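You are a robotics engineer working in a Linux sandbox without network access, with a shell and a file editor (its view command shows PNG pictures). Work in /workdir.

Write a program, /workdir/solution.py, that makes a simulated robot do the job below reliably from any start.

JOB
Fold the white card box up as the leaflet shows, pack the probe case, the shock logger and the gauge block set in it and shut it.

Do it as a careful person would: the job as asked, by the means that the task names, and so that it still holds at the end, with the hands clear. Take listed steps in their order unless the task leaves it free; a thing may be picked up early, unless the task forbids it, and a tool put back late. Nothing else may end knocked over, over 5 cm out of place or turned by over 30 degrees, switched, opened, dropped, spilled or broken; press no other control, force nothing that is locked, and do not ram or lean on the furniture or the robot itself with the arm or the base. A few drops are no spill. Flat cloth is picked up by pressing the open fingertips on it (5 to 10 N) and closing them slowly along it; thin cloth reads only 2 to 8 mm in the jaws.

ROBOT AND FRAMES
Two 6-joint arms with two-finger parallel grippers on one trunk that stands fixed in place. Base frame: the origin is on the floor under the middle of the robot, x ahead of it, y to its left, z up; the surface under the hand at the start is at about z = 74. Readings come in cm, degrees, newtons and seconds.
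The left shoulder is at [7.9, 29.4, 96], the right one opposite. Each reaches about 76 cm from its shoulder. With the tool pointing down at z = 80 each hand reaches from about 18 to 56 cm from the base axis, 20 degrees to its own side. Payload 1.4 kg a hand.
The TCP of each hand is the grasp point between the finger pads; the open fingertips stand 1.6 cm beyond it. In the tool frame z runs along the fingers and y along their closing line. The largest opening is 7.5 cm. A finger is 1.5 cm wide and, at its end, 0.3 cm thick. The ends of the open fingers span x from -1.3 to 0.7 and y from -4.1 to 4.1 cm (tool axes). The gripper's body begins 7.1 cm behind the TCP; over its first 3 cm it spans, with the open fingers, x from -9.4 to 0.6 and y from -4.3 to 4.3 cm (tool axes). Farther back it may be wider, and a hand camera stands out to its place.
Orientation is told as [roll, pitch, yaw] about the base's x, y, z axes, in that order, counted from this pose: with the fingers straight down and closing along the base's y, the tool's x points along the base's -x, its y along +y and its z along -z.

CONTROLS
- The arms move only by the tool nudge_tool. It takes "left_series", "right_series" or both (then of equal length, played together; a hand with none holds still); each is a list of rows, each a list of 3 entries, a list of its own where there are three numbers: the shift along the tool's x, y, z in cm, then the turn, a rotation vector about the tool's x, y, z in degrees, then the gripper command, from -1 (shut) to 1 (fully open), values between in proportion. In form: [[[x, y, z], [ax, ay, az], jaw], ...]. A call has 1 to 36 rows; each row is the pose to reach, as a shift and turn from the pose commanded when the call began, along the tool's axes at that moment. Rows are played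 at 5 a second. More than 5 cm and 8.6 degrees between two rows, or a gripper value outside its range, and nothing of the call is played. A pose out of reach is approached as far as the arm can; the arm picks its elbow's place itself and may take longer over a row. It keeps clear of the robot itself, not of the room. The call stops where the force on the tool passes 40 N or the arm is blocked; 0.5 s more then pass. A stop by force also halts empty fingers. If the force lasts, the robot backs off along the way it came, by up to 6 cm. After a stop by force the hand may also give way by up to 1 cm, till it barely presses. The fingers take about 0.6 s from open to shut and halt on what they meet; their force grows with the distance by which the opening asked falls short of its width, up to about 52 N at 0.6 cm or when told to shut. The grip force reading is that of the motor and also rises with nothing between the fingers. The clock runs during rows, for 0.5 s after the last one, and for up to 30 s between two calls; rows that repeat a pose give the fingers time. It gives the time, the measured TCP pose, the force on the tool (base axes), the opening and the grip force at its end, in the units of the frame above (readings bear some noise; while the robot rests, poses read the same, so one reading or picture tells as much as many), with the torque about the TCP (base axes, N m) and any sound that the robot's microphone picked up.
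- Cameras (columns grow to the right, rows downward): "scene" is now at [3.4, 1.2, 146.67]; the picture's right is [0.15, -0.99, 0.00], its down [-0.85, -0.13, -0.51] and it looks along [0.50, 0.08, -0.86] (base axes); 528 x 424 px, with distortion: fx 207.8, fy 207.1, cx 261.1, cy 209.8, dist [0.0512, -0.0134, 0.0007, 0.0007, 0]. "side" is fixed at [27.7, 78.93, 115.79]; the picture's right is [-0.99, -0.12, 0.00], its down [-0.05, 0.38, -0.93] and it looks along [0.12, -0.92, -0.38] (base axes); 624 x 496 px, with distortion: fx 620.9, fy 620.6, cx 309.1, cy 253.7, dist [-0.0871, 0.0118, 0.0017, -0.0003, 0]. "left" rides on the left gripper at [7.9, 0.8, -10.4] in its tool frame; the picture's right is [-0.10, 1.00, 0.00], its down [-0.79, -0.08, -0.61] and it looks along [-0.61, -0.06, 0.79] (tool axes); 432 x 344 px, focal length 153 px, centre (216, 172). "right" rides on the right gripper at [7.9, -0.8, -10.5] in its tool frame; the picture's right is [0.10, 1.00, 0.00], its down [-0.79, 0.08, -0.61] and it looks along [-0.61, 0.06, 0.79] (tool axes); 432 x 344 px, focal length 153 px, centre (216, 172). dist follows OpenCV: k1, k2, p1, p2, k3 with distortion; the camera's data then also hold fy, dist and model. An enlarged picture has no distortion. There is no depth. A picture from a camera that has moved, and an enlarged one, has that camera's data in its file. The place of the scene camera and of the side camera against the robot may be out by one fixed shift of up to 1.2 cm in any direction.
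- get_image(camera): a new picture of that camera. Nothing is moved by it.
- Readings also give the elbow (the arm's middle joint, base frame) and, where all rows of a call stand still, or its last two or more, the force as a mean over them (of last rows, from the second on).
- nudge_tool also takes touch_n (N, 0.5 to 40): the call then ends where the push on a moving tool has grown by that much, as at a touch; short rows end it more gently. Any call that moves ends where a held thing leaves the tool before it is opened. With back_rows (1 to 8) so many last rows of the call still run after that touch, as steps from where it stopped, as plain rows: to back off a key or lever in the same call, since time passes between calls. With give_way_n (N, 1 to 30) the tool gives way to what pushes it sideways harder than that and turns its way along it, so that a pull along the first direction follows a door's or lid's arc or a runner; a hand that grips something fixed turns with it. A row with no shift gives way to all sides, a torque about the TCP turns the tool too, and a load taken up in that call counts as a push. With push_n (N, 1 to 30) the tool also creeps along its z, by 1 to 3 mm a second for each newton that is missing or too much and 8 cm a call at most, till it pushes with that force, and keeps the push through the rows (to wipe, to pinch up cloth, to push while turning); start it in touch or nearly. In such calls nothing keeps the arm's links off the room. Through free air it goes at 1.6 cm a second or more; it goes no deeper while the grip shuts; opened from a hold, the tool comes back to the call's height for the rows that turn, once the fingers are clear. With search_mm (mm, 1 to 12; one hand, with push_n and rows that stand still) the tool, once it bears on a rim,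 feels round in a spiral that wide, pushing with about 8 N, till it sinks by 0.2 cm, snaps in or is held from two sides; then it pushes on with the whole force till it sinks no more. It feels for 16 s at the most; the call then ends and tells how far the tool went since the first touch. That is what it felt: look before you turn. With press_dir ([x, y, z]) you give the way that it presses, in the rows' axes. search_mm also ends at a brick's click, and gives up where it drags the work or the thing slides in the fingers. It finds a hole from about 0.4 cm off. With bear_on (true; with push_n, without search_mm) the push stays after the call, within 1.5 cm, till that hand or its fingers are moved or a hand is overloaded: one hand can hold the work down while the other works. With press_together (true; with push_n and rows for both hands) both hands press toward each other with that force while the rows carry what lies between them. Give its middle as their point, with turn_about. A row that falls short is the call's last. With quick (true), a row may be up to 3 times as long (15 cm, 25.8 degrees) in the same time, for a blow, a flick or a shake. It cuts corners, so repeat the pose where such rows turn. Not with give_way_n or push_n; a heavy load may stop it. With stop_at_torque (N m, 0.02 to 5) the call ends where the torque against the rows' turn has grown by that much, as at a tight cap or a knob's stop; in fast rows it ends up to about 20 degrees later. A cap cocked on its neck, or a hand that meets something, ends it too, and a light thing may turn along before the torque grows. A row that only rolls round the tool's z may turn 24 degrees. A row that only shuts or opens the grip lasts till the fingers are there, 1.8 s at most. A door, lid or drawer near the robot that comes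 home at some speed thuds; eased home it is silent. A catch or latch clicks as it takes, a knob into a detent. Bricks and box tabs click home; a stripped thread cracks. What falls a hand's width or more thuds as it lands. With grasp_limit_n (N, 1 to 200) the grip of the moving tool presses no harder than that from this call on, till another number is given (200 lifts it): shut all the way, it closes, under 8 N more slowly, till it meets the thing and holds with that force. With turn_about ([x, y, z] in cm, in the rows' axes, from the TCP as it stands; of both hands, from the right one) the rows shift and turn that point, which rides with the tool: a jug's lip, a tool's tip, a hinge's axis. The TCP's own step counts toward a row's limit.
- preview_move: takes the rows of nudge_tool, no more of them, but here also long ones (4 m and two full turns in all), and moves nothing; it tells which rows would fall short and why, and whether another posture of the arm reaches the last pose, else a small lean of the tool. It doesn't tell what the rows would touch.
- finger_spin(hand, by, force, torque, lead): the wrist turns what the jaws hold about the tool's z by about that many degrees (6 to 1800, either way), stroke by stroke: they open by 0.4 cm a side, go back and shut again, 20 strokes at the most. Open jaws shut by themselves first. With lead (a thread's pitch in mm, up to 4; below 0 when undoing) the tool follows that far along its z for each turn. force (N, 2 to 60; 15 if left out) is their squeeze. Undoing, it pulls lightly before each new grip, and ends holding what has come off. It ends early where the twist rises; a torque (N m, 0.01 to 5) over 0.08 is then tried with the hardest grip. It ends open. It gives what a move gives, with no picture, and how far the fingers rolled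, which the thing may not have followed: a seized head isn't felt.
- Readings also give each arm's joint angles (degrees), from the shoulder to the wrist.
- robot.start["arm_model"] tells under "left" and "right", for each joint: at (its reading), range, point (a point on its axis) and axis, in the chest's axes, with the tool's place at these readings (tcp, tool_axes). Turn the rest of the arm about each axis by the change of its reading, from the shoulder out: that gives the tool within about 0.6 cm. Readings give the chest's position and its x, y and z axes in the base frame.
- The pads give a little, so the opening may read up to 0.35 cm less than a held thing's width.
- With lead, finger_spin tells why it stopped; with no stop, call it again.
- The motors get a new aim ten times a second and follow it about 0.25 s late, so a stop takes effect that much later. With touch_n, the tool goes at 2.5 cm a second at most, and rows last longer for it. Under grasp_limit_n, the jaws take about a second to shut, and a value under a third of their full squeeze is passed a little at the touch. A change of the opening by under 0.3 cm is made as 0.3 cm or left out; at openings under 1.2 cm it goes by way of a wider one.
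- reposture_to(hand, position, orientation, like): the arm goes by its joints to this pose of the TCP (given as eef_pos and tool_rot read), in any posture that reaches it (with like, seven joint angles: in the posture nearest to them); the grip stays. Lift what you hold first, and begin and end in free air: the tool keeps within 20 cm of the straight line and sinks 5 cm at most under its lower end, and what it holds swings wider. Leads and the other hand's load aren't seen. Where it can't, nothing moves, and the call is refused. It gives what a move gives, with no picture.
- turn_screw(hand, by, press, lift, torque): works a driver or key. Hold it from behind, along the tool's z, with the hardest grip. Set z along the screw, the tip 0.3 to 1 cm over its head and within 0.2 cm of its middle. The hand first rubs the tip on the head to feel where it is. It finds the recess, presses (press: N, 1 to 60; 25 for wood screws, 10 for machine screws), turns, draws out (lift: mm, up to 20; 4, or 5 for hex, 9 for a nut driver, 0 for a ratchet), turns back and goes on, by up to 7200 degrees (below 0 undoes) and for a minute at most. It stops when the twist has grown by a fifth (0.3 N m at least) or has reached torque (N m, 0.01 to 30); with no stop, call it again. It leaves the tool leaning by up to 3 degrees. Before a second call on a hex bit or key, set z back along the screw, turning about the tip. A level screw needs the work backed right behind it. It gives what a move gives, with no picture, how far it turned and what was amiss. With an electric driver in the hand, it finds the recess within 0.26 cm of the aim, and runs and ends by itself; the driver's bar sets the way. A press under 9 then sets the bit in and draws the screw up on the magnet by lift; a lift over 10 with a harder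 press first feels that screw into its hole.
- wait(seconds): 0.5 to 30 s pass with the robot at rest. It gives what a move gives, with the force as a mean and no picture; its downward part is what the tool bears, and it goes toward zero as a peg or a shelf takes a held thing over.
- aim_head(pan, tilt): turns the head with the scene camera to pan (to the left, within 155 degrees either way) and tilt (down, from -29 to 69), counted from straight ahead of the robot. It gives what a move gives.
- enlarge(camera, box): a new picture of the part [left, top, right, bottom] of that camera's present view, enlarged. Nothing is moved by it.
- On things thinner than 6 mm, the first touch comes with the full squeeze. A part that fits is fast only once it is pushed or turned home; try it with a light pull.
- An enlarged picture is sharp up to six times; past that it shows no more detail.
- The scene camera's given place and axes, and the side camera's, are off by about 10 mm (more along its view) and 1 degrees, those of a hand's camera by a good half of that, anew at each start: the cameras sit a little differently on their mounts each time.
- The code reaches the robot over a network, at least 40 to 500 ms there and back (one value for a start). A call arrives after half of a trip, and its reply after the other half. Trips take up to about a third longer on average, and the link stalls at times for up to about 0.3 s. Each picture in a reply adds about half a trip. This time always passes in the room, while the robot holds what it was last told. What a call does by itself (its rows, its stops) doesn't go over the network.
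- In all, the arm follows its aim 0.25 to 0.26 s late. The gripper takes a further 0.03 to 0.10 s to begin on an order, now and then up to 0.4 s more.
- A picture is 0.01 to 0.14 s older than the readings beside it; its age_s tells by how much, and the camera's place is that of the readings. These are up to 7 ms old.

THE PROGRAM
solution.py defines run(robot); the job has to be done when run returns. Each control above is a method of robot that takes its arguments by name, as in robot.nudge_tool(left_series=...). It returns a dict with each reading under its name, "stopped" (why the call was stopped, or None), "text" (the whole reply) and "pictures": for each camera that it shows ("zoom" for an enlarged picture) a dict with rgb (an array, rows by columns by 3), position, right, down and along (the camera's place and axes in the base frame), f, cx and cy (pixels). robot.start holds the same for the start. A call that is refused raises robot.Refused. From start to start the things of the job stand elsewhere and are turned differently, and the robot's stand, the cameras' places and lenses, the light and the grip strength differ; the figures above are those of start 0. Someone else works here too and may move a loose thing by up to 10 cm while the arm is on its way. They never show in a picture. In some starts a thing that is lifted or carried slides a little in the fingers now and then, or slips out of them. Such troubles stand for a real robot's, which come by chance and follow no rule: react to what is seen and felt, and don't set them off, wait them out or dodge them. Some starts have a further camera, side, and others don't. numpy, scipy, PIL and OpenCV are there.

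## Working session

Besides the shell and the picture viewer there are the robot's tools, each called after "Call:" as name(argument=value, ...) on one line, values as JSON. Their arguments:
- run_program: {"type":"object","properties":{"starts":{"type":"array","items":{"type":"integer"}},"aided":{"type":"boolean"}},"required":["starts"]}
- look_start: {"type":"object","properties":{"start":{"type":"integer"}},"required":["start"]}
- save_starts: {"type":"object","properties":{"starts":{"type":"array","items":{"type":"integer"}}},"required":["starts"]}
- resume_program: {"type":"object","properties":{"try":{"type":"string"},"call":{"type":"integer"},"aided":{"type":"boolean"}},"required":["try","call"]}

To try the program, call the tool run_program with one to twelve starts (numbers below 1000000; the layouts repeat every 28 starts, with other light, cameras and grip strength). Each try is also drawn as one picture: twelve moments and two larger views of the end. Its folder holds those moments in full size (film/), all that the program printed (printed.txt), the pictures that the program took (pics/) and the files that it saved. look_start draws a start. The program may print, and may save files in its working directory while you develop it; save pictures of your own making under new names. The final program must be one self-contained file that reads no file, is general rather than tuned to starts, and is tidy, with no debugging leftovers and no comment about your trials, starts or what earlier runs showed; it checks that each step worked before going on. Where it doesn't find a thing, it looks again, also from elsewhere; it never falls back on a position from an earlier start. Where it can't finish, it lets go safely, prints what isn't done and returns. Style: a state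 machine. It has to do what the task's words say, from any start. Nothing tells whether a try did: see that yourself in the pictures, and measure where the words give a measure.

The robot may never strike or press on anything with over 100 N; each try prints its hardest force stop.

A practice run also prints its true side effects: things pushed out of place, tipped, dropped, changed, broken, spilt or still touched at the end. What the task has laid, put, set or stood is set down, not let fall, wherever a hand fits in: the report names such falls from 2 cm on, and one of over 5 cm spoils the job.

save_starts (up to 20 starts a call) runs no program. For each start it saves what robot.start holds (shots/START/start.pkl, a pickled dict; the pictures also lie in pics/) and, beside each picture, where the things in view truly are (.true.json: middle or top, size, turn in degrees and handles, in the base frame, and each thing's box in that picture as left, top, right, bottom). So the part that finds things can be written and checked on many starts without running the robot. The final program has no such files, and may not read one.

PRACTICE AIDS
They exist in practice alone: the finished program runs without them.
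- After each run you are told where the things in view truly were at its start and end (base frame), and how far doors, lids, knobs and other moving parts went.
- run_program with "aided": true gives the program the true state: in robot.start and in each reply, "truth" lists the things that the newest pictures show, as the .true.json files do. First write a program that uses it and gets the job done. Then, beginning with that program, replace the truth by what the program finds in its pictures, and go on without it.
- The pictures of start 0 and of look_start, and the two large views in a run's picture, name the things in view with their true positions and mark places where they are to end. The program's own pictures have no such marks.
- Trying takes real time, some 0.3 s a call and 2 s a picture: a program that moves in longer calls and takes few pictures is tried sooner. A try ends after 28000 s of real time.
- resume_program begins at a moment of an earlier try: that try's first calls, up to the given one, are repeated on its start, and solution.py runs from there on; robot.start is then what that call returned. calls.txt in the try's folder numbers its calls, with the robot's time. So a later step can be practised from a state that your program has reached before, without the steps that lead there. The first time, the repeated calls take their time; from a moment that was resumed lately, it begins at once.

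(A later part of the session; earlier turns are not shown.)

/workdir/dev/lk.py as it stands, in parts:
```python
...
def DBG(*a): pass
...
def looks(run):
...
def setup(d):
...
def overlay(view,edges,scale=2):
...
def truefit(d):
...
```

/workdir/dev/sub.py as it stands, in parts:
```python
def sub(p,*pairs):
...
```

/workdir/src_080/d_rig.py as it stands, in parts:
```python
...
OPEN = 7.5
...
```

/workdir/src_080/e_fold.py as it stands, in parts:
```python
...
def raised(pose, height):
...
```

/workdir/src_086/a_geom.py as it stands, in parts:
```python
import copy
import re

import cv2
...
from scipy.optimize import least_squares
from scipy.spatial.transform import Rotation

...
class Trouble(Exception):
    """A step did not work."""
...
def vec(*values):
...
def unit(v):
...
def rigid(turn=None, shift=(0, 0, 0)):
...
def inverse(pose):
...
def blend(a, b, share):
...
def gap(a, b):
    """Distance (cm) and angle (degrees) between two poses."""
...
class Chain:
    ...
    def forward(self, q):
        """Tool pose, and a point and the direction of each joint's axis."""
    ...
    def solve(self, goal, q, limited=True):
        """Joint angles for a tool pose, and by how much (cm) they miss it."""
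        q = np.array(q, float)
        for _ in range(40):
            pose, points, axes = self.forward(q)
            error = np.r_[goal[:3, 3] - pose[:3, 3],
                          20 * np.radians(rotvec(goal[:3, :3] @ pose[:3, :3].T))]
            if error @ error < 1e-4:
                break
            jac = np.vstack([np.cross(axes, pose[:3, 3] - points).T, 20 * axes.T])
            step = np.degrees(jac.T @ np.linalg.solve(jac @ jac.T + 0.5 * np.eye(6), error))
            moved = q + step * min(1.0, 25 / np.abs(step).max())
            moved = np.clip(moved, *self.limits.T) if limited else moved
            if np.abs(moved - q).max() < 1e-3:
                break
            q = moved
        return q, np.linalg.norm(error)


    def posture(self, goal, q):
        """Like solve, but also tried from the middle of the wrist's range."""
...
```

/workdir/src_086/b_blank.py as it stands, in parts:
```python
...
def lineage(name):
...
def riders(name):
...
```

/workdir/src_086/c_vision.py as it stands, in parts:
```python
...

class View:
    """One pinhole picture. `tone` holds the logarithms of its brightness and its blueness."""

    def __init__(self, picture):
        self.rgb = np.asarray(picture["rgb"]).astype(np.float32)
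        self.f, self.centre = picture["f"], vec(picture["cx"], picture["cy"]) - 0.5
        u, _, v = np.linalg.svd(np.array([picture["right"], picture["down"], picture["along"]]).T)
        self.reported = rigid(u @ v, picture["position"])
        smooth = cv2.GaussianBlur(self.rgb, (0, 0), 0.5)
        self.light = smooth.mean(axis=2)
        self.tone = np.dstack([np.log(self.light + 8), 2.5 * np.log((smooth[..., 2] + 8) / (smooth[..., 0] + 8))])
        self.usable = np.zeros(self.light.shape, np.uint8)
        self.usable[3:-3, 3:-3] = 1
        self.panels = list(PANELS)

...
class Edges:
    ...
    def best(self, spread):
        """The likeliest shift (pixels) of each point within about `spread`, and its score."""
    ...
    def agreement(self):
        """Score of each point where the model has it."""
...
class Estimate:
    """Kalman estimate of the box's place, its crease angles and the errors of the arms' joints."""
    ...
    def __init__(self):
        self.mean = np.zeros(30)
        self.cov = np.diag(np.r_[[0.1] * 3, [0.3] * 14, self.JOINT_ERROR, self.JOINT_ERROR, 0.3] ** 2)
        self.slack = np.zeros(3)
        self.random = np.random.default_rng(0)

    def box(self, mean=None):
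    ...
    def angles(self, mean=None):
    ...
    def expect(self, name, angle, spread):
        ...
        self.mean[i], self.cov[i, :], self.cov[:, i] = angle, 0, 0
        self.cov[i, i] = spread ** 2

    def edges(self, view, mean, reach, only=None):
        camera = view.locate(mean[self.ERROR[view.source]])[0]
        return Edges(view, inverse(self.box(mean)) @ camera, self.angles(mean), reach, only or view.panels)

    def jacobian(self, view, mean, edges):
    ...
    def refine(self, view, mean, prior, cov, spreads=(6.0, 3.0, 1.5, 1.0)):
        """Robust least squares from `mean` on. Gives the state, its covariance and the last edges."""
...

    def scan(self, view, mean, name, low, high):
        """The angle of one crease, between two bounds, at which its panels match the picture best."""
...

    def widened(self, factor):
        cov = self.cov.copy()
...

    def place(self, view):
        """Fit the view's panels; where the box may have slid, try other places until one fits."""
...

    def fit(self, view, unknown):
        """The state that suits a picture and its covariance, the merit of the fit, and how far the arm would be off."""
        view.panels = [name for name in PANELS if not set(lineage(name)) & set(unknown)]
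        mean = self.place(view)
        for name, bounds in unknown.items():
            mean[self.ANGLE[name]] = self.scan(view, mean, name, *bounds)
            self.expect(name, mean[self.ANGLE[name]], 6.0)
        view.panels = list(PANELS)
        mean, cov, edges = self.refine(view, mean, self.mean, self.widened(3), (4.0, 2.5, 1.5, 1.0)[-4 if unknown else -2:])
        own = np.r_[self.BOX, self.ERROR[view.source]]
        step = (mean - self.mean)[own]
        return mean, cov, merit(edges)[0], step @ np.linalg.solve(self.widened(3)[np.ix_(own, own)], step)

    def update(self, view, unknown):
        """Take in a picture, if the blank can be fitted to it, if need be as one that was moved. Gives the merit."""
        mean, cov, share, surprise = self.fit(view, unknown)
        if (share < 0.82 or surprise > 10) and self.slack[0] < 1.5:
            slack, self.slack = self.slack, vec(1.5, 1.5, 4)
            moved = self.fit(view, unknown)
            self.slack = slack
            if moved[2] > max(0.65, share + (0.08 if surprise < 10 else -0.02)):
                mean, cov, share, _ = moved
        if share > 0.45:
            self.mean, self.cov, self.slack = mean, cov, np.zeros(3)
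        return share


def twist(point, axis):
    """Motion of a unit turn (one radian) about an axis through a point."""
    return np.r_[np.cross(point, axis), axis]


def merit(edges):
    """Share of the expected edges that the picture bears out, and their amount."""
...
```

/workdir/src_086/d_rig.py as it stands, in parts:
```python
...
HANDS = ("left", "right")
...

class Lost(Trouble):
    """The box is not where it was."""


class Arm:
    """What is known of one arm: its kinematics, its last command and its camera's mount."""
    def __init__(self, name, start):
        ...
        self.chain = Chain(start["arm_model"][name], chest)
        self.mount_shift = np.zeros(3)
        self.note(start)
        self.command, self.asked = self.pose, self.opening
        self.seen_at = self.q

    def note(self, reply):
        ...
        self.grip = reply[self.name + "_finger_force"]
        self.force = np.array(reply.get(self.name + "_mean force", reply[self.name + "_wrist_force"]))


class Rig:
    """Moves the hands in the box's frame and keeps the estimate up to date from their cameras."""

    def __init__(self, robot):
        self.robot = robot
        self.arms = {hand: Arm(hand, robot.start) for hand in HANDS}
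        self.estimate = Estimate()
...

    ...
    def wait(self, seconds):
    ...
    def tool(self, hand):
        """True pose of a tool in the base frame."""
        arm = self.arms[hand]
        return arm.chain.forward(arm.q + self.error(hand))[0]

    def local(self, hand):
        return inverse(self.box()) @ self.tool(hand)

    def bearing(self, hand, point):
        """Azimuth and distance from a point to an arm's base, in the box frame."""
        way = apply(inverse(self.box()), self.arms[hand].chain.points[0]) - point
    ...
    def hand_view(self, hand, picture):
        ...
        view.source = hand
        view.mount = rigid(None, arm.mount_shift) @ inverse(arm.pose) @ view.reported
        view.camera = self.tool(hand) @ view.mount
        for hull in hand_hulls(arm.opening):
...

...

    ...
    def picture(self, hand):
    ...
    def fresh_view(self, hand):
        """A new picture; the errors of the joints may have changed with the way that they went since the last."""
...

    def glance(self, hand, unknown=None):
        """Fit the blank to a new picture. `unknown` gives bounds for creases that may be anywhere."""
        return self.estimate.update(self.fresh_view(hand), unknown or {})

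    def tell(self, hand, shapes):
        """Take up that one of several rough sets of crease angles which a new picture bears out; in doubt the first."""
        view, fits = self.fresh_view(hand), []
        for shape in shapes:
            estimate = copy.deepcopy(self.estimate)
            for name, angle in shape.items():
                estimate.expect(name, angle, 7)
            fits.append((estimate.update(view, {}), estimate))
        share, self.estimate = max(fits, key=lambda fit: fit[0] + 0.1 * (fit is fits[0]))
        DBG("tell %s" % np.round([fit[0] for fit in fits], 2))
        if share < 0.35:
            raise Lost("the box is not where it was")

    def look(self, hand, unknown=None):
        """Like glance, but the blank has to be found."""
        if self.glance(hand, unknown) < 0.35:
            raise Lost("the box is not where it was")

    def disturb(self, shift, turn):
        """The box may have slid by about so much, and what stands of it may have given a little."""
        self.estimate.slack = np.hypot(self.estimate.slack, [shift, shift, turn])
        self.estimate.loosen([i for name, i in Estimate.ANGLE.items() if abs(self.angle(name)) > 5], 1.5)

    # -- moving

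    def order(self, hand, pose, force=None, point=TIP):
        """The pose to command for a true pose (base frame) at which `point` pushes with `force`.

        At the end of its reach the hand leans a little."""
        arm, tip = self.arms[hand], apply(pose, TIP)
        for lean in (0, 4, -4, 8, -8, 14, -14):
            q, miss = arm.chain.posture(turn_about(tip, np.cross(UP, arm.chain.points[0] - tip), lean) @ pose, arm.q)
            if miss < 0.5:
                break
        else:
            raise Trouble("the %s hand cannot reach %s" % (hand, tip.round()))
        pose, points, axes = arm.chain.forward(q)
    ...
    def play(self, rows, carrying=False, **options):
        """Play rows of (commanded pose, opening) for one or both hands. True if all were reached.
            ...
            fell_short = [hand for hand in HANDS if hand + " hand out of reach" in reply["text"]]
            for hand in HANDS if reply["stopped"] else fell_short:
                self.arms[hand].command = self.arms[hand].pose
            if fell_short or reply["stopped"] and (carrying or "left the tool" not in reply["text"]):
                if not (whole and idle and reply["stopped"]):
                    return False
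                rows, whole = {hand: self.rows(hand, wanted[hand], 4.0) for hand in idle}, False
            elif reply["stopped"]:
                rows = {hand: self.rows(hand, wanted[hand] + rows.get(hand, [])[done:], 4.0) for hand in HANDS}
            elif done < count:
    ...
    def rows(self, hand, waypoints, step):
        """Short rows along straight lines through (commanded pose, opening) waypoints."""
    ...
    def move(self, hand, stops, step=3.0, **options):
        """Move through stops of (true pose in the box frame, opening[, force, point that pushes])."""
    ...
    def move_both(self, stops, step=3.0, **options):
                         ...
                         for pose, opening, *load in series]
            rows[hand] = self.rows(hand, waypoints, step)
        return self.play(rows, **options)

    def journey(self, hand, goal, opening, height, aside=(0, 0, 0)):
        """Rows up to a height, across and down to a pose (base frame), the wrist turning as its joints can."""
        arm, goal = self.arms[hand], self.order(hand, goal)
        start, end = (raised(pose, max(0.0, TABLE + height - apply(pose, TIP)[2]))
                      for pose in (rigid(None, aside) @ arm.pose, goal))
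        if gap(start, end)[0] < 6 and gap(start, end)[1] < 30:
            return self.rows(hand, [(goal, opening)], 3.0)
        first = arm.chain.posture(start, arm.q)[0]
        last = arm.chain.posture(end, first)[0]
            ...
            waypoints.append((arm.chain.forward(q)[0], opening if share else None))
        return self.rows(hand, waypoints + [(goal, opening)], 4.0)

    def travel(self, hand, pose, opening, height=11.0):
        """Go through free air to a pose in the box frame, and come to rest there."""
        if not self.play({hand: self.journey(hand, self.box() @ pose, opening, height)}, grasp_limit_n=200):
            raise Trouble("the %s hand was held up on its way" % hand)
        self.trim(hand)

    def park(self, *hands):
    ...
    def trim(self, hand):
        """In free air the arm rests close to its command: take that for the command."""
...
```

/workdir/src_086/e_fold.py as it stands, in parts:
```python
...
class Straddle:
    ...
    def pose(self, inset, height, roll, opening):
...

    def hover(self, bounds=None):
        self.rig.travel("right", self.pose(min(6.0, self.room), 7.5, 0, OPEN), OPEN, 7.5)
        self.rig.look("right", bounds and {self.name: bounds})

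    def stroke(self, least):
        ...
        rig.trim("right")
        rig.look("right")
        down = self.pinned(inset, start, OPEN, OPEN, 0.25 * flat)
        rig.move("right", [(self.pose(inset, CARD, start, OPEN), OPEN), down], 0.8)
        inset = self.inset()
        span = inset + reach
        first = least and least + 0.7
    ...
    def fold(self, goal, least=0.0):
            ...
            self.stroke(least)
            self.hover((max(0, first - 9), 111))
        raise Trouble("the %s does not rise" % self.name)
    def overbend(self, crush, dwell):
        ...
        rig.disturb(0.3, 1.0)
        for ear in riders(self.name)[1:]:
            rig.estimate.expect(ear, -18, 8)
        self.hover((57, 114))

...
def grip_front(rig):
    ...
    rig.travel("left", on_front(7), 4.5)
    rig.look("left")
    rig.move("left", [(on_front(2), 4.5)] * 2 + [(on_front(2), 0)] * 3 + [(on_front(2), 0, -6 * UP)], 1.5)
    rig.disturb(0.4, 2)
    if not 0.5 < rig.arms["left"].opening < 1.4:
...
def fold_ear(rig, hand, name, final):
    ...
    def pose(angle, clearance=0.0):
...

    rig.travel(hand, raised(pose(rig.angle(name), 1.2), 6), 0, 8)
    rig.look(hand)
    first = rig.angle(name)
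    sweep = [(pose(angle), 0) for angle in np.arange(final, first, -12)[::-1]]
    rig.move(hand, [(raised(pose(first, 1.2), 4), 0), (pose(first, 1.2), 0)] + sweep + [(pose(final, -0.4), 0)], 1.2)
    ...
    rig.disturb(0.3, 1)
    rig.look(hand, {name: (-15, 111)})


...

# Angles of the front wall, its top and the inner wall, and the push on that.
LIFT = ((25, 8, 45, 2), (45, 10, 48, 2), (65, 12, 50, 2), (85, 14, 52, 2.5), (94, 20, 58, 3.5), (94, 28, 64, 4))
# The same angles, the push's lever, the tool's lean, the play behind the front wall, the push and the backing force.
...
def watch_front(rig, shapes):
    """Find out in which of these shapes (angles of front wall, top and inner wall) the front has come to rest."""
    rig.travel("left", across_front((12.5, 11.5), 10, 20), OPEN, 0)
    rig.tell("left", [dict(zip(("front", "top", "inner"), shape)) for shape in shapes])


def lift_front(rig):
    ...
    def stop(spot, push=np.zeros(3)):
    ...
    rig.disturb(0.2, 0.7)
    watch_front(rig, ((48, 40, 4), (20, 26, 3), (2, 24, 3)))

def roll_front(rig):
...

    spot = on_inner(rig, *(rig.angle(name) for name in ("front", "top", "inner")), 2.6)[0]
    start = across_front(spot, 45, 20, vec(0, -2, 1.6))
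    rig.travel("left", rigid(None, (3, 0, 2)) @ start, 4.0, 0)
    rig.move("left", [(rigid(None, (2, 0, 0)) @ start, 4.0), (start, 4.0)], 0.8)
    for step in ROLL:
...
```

```bash
cd /workdir; cat > /tmp/p.py <<'E'
exec(open('/workdir/dev/sub.py').read())
sub('src/a_geom.py','import copy\n','import copy\nimport itertools\n','from scipy.spatial.transform','from scipy.spatial import ConvexHull\nfrom scipy.spatial.transform',
 '''        return q, np.linalg.norm(error)


    def posture''','''        return q, np.linalg.norm(error)

    def posture''')
s=open('src/c_vision.py').read()
a=s.index('    def scan(self'); b=s.index('    def widened')
s=s[:a]+'''    def scan(self, view, mean, unknown):
        """The angles of some creases, out of those to be tried, at which their panels match the picture best."""
        def score(angles):
            trial = mean.copy()
            trial[[self.ANGLE[name] for name in unknown]] = angles
            edges = self.edges(view, trial, 2, [panel for name in unknown for panel in riders(name)])
            return np.sum(edges.weights * (edges.agreement() - 0.3))

        return dict(zip(unknown, max(itertools.product(*unknown.values()), key=score)))

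'''+s[b:]
a=s.index('    def fit(self'); b=s.index('def twist(')
s=s[:a]+'''    def fit(self, view, unknown):
        """The merit of a fit to a picture, the new estimate that it gives, and how far that is from this one."""
        new = copy.deepcopy(self)
        new.doubtful |= set(unknown)
        view.panels = new.trusted()
        mean = new.place(view)
        for name, angle in new.scan(view, mean, unknown).items() if unknown else ():
            new.expect(name, angle, 6.0)
            mean[self.ANGLE[name]] = angle
        view.panels = new.trusted()
        prior, own = new.widened(3), np.r_[self.BOX, self.ERROR[view.source]]
        new.mean, new.cov, edges = new.refine(view, mean, new.mean, prior, (4.0, 2.5, 1.5, 1.0) if unknown else (1.5, 1.0))
        new.slack = np.zeros(3)
        step = (new.mean - self.mean)[own]
        return merit(edges)[0], new, step @ np.linalg.solve(prior[np.ix_(own, own)], step)

    def updated(self, view, unknown):
        """The merit and the new estimate for a picture, if need be of a blank that was moved."""
        share, new, surprise = self.fit(view, unknown)
        if (share < 0.82 or surprise > 10) and self.slack[0] < 1.5:
            loose = copy.copy(self)
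            loose.slack = vec(1.5, 1.5, 4)
            moved = loose.fit(view, unknown)
            if moved[0] > max(0.65, share + (0.08 if surprise < 10 else -0.02)):
                return moved[:2]
        return share, new


'''+s[b:]
open('src/c_vision.py','w').write(s)
sub('src/c_vision.py','''        self.slack = np.zeros(3)
        self.random''','''        self.slack = np.zeros(3)  # how far the box may have slid since it was last seen
        self.doubtful = set()  # creases that were worked on since then
        self.random''',
'''        self.cov[i, i] = spread ** 2
''','''        self.cov[i, i] = spread ** 2
        self.doubtful.discard(name)

    def trusted(self):
        return [name for name in PANELS if not self.doubtful.intersection(lineage(name))]
''',
'''class View:
''','''def camera_pose(picture):
    u, _, v = np.linalg.svd(np.array([picture["right"], picture["down"], picture["along"]]).T)
    return rigid(u @ v, picture["position"])


class View:
''',
'''        u, _, v = np.linalg.svd(np.array([picture["right"], picture["down"], picture["along"]]).T)
        self.reported = rigid(u @ v, picture["position"])
''','''        self.reported = camera_pose(picture)
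''')

sub('src/d_rig.py','''        self.mount_shift = np.zeros(3)
        self.note(start)
''','''        self.note(start)
        self.mount, self.mount_shift = inverse(self.pose) @ camera_pose(start["pictures"][name]), np.zeros(3)
''',
'''        self.force = np.array(reply.get(self.name + "_mean force", reply[self.name + "_wrist_force"]))
''','''        self.force = np.array(reply.get(self.name + "_mean force", reply[self.name + "_wrist_force"]))

    def gave_up(self):
        """Whether the arm stands off its command with nothing to hold it there: the robot has dropped that command."""
        lag = (self.pose - self.command)[:3, 3]
        return np.linalg.norm(lag) > 1.3 and np.linalg.norm(self.force) < 6 and self.force @ unit(lag) < 1.5
''',
'''        view.mount = rigid(None, arm.mount_shift) @ inverse(arm.pose) @ view.reported
''','''        view.mount = rigid(None, arm.mount_shift) @ arm.mount
        arm.pose = view.reported @ inverse(arm.mount)
        arm.q = arm.chain.solve(arm.pose, arm.q, limited=False)[0]
''')
s=open('src/d_rig.py').read()
a=s.index('    def glance(self'); b=s.index('    def disturb(')
s=s[:a]+'''    def glance(self, hand, unknown=None):
        """Fit the blank to a new picture and give the merit. `unknown` has the angles to try for some creases.

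        A picture that disagrees with the readings is taken again, as the arm may still have been swinging."""
        for last in (False, True):
            share, estimate = self.estimate.updated(self.fresh_view(hand), unknown or {})
            arm = self.arms[hand]
            seen = arm.chain.forward(arm.q + estimate.mean[Estimate.ERROR[hand]])[0]
            if last or share > 0.6 and gap(seen, self.tool(hand))[1] < 1.2:
                break
            self.wait(0.5)
        if share > self.FOUND:
            self.estimate = estimate
        return share

    def look(self, hand, unknown=None):
        """Like glance, but the blank has to be found."""
        if self.glance(hand, unknown) <= self.FOUND:
            raise Trouble("the box is not where it was")

    def tell(self, hand, names, shapes):
        """Take up that one of several rough sets of crease angles which a new picture bears out; in doubt the first."""
        self.wait(0.5)
        view, fits = self.fresh_view(hand), []
        for shape in shapes:
            estimate = copy.deepcopy(self.estimate)
            for name, angle in zip(names, shape):
                estimate.expect(name, angle, 7)
            fits.append(estimate.updated(view, {}))
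        share, estimate = max(fits, key=lambda fit: fit[0] + 0.1 * (fit is fits[0]))
        DBG("tell %s" % np.round([fit[0] for fit in fits], 2))
        if share <= self.FOUND:
            raise Trouble("the box is not where it was")
        self.estimate = estimate

    def doubt(self, *names):
        self.estimate.doubtful.update(names)

    def doubts(self, name):
        return name in self.estimate.doubtful

'''+s[b:]
open('src/d_rig.py','w').write(s)
sub('src/d_rig.py','''class Lost(Trouble):
    """The box is not where it was."""


''','',
'''    def __init__(self, robot):
        self.robot = robot
''','''    FOUND = 0.4  # least merit of a picture that counts

    def __init__(self, robot):
        self.robot = robot
''',
'''            for hand in HANDS if reply["stopped"] else fell_short:
                self.arms[hand].command = self.arms[hand].pose
            if fell_short or reply["stopped"] and (carrying or "left the tool" not in reply["text"]):
                if not (whole and idle and reply["stopped"]):
                    return False
''','''            dropped = HANDS if reply["stopped"] or any(self.arms[hand].gave_up() for hand in idle) else fell_short
            for hand in dropped:
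                self.arms[hand].command = self.arms[hand].pose
            if dropped and (fell_short or carrying or "left the tool" not in reply["text"]):
                if not (whole and set(idle) & set(dropped)):
                    return False
''',
'''            elif reply["stopped"]:
                rows''','''            elif dropped:
                rows''',
'''        arm, goal = self.arms[hand], self.order(hand, goal)
        start, end''','''        arm, goal = self.arms[hand], self.order(hand, goal)
        if gap(arm.command, arm.pose)[0] > 1.5:
            self.trim(hand)
        start, end''',
'''            return self.rows(hand, [(goal, opening)], 3.0)
''','''            return self.eased(hand, self.rows(hand, [(goal, opening)], 3.0))
''',
'''        return self.rows(hand, waypoints + [(goal, opening)], 4.0)
''','''        return self.eased(hand, self.rows(hand, waypoints + [(goal, opening)], 4.0))

    def eased(self, hand, rows):
        """The same rows with a gentle end, so that the arm does not swing."""
        before, (goal, opening) = rows[-2][0] if rows[1:] else self.arms[hand].command, rows[-1]
        return rows[:-1] + [(blend(before, goal, share), opening) for share in (0.55, 0.85, 1)]
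''',
'''        if not self.play({hand: self.journey(hand, self.box() @ pose, opening, height)}, grasp_limit_n=200):
            raise Trouble("the %s hand was held up on its way" % hand)
        self.trim(hand)
''','''        for _ in range(2):
            if self.play({hand: self.journey(hand, self.box() @ pose, opening, height)}, grasp_limit_n=200):
                return self.trim(hand)
        raise Trouble("the %s hand was held up on its way" % hand)
''',
'''        arm = self.arms[hand]
        lag = arm.chain.solve(arm.command, arm.q, limited=False)[0] - arm.q
''','''        arm = self.arms[hand]
        for last in (False, True):
            lag = arm.chain.solve(arm.command, arm.q, limited=False)[0] - arm.q
            if last or np.abs(lag).max() < 0.6:
                break
            DBG("lag %s" % lag.round(1), False)
            self.wait(0.5)
''')
E
python3 /tmp/p.py; grep -n "Lost" src/*.py; cat dev/sub.py; cat > /tmp/v.py <<'E'
exec(open('/workdir/dev/lk.py').read())
np.set_printoptions(precision=2,suppress=True,linewidth=200)
E
sed -i 's|    rb=Dummy(); rb.start=start_of(d\[.run.\]); g=Rig(rb)|    rb=Dummy(); rb.start=start_of(d["run"])\n    if "pictures" not in rb.start: rb.start["pictures"]={h:json.load(open("/workdir/runs/%s/pics/000_%s.json"%(d["run"],h))) for h in HANDS}\n    g=Rig(rb)|' dev/lk.py; sed -i 's|d\[.slack.\].copy()$|d["slack"].copy(); E.doubtful=set(d.get("doubtful",()))|' dev/lk.py; grep -n "def setup" -A7 dev/lk.py
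```

```text
src/h_job.py:83:        raise Lost("the box is not where it was")
def sub(p,*pairs):
    p='/workdir/'+p; s=open(p).read()
    for a,b in zip(pairs[::2],pairs[1::2]):
        assert a in s,(p,a); s=s.replace(a,b)
    open(p,'w').write(s)
32:def setup(d):
33-    rb=Dummy(); rb.start=start_of(d["run"])
34-    if "pictures" not in rb.start: rb.start["pictures"]={h:json.load(open("/workdir/runs/%s/pics/000_%s.json"%(d["run"],h))) for h in HANDS}
35-    g=Rig(rb)
36-    for h,a in g.arms.items(): a.__dict__.update(copy.deepcopy(d['arms'][h]))
37-    E=g.estimate; E.mean,E.cov,E.slack=d['mean'].copy(),d['cov'].copy(),d["slack"].copy(); E.doubtful=set(d.get("doubtful",()))
38-    return g,g.hand_view(d['hand'],loadpic(picfile(d)))
39-def true_angles(d,E):
```

```bash
cd /workdir; cat > /tmp/p.py <<'E'
exec(open('/workdir/dev/sub.py').read())
sub('src/d_rig.py','''        """Whether the arm stands off its command with nothing to hold it there: the robot has dropped that command."""
        lag = (self.pose - self.command)[:3, 3]
        return np.linalg.norm(lag) > 1.3 and np.linalg.norm(self.force) < 6 and self.force @ unit(lag) < 1.5
''','''        """Whether a hand that should press hard does not: the robot drops its commands after an overload."""
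        return self.load @ self.load > 100 and -self.force @ self.load < 0.25 * self.load @ self.load
''',
'''        self.command, self.asked = self.pose, self.opening
''','''        self.command, self.asked, self.load = self.pose, self.opening, np.zeros(3)
''',
'''            rows[hand] = self.rows(hand, waypoints, step)
''','''            rows[hand] = self.rows(hand, waypoints, step)
            self.arms[hand].load = box[:3, :3] @ series[-1][2] if series[-1][2:] else np.zeros(3)
''',
'''        if gap(arm.command, arm.pose)[0] > 1.5:
''','''        arm.load = np.zeros(3)
        if gap(arm.command, arm.pose)[0] > 1.5:
''')
sub('src/e_fold.py',
'''    def hover(self, bounds=None):
        self.rig.travel("right", self.pose(min(6.0, self.room), 7.5, 0, OPEN), OPEN, 7.5)
        self.rig.look("right", bounds and {self.name: bounds})
''','''    def hover(self, least=0):
        """Look at the flap from above; if it was worked on, it may stand at any angle from `least` on."""
        self.rig.travel("right", self.pose(min(6.0, self.room), 7.5, 0, OPEN), OPEN, 7.5)
        self.rig.look("right", self.rig.doubts(self.name) and {self.name: np.arange(least, 115, 3.0)})
''',
'''        rig.look("right")
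        down = self''','''        rig.look("right")
        rig.doubt(self.name)
        down = self''',
'''            self.hover((max(0, first - 9), 111))''','''            self.hover(max(0, first - 9))''',
'''        rig.look("right")
        rig.move("right", [(start, OPEN)] + [pushing''','''        rig.look("right")
        rig.doubt(self.name)
        for ear in riders(self.name)[1:]:
            rig.estimate.expect(ear, -20, 9)
        rig.move("right", [(start, OPEN)] + [pushing''',
'''        for ear in riders(self.name)[1:]:
            rig.estimate.expect(ear, -18, 8)
        self.hover((57, 114))''','''        self.hover(57)''',
'''    rig.travel(hand, raised(pose(rig.angle(name), 1.2), 6), 0, 8)
    rig.look(hand)
    first = rig.angle(name)
''','''    unknown = {name: range(-39, 112, 3)}
    if name.startswith("front"):
        unknown[PANELS[name][0]] = range(70, 95, 6)
    rig.travel(hand, raised(pose(rig.angle(name), 1.2), 6), 0, 8)
    rig.look(hand, rig.doubts(name) and unknown)
    rig.doubt(name)
    first = rig.angle(name)
''',
'''    rig.look(hand, {name: (-15, 111)})
''','''    rig.look(hand, unknown)
''',
'''    rig.tell("left", [dict(zip(("front", "top", "inner"), shape)) for shape in shapes])
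''','''    rig.tell("left", FRONT, shapes)
''',
'''# Angles of the front wall, its top and the inner wall, and the push on that.
''','''FRONT = ("front", "top", "inner")
# Shapes in which these may come to rest after the lift, and after the roll.
LIFTED = ((48, 40, 4), (20, 26, 3), (2, 24, 3))
ROLLED = ((50, 57, 34), (50, 53, 65), (84, 62, 75), (90, 72, 105))
# Angles of the front wall, its top and the inner wall, and the push on that.
''',
'''    rig.look("left")
    rig.move("left", [stop((20, 3.5))])''','''    rig.look("left")
    rig.doubt(*FRONT)
    rig.move("left", [stop((20, 3.5))])''',
'''    watch_front(rig, ((48, 40, 4), (20, 26, 3), (2, 24, 3)))''','''    watch_front(rig, LIFTED)''',
'''(rig.angle(name) for name in ("front", "top", "inner"))''','''map(rig.angle, FRONT)''',
'''    rig.move("left", [(rigid(None, (2, 0, 0)) @ start, 4.0)''','''    rig.doubt(*FRONT)
    rig.move("left", [(rigid(None, (2, 0, 0)) @ start, 4.0)''',
'''    rig.look("left")
    rig.move("left", [(low, 4)]''','''    rig.look("left")
    rig.doubt(*FRONT)
    rig.move("left", [(low, 4)]''')
E
python3 /tmp/p.py; cat > /tmp/v.py <<'E'
exec(open('/workdir/dev/lk.py').read())
np.set_printoptions(precision=2,suppress=True,linewidth=200)
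for run in sorted(os.path.basename(p) for p in glob.glob('/workdir/runs/08[56]_*')):
    for d in looks(run):
        u=d['unknown']
        if isinstance(u,dict) and 'ear' in list(u)[0] and 'front' in list(u)[0]:
            n=list(u)[0]; s=PANELS[n][0]
            g,v=setup(d); t=time.time()
            m,E=g.estimate.updated(v,{n:range(-39,112,3),s:range(70,95,6)})
            print(run,d['n'],n,'m%.2f'%m,'ear %d (%d) side %d (%d)'%(d['T'][n]['now'],E.angles()[n],d['T'][s]['now'],E.angles()[s]),'%.1fs'%(time.time()-t))
E
OMP_NUM_THREADS=1 python3 /tmp/v.py
```

```text
085_start0 118 front ear+ m0.89 ear 91 (96) side 85 (87) 1.0s
085_start0 126 front ear- m0.85 ear 91 (103) side 87 (92) 1.0s
085_start16 135 front ear+ m0.74 ear 91 (98) side 85 (87) 3.4s
085_start16 156 front ear- m0.80 ear 87 (97) side 88 (93) 3.5s
085_start18 132 front ear+ m0.90 ear 90 (88) side 85 (87) 1.3s
085_start18 140 front ear- m0.65 ear 92 (107) side 87 (93) 3.8s
085_start9 137 front ear+ m0.89 ear 92 (98) side 85 (88) 1.2s
085_start9 145 front ear- m0.85 ear 92 (102) side 87 (91) 1.2s
086_start0 134 front ear+ m0.87 ear 92 (98) side 85 (87) 1.1s
086_start0 142 front ear- m0.85 ear 90 (104) side 87 (92) 1.1s
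086_start12 138 front ear+ m0.92 ear 88 (97) side 85 (87) 1.1s
086_start12 146 front ear- m0.83 ear 91 (97) side 85 (89) 1.3s
086_start16 127 front ear+ m0.74 ear 90 (98) side 85 (87) 3.7s
086_start16 148 front ear- m0.82 ear 92 (100) side 85 (89) 3.3s
086_start8 158 front ear+ m0.92 ear 86 (93) side 76 (76) 1.2s
```

```bash
cd /workdir; cat > /tmp/v.py <<'E'
exec(open('/workdir/dev/lk.py').read())
ims=[]
for run,n in (('086_start0',142),('085_start18',140)):
    d=[d for d in looks(run) if d['n']==n][0]
    g,v,m,ed=truefit(d); im=overlay(v,ed,4)
    p=ed.pixels[np.char.startswith(ed.names,'front ear')]; a=np.maximum(p.min(0)-25,0).astype(int)*4; b=(p.max(0)+25).astype(int)*4
    ims.append(im[a[1]:b[1],a[0]:b[0]])
W=max(i.shape[1] for i in ims)
cv2.imwrite('/tmp/a.png',np.vstack([np.pad(i,((0,0),(0,W-i.shape[1]),(0,0))) for i in ims]))
E
OMP_NUM_THREADS=1 python3 /tmp/v.py
```

```text
(no output)
```

View /tmp/a.png

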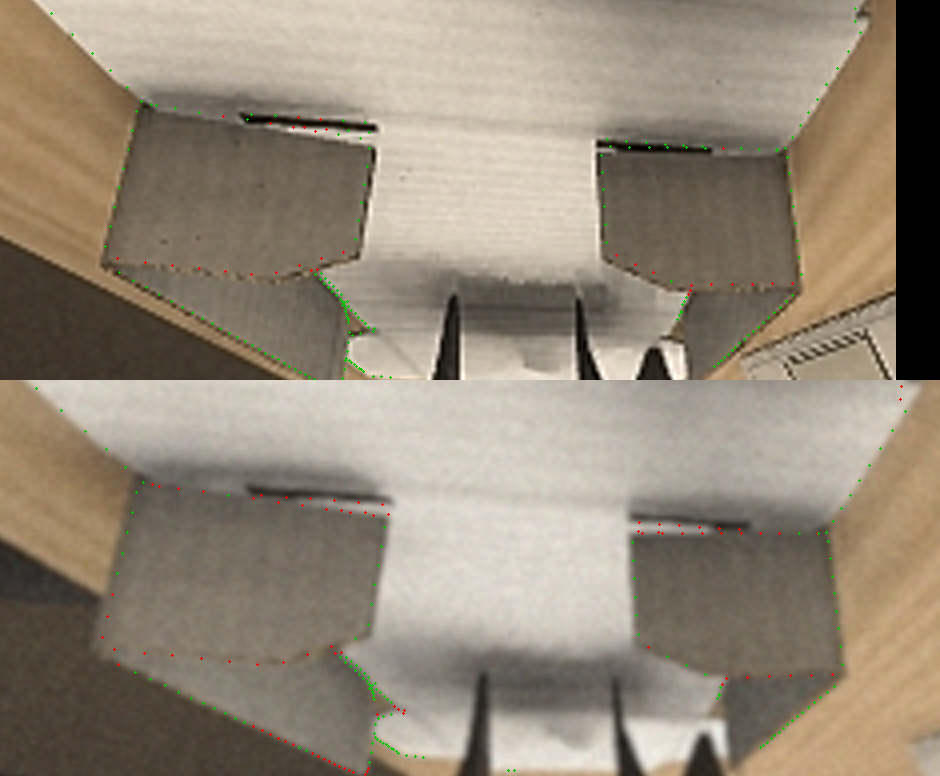

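```bash
cd /workdir; grep -rhoE ".{0,60}(would fall short|all rows|every row|would be reached|reachable).{0,80}" runs/*/printed.txt runs/*/log.txt 2>/dev/null | sed -E 's/[0-9]+(\.[0-9])?/N/g' | sort | uniq -c | sort -rn | head -8; grep -n "preview" dev/lib.py dev/x_old.py | head
```

```text
      1 {'stopped': None, 'text': 'right hand would fall short: row N, N, N (row N: the arm would meet the other arm; short by N cm and N 
      1 lear posture reaches the last pose from here)', 'right hand would fall short': 'row N, N, N (row N: the arm would meet the other arm; short by N cm and N.
```

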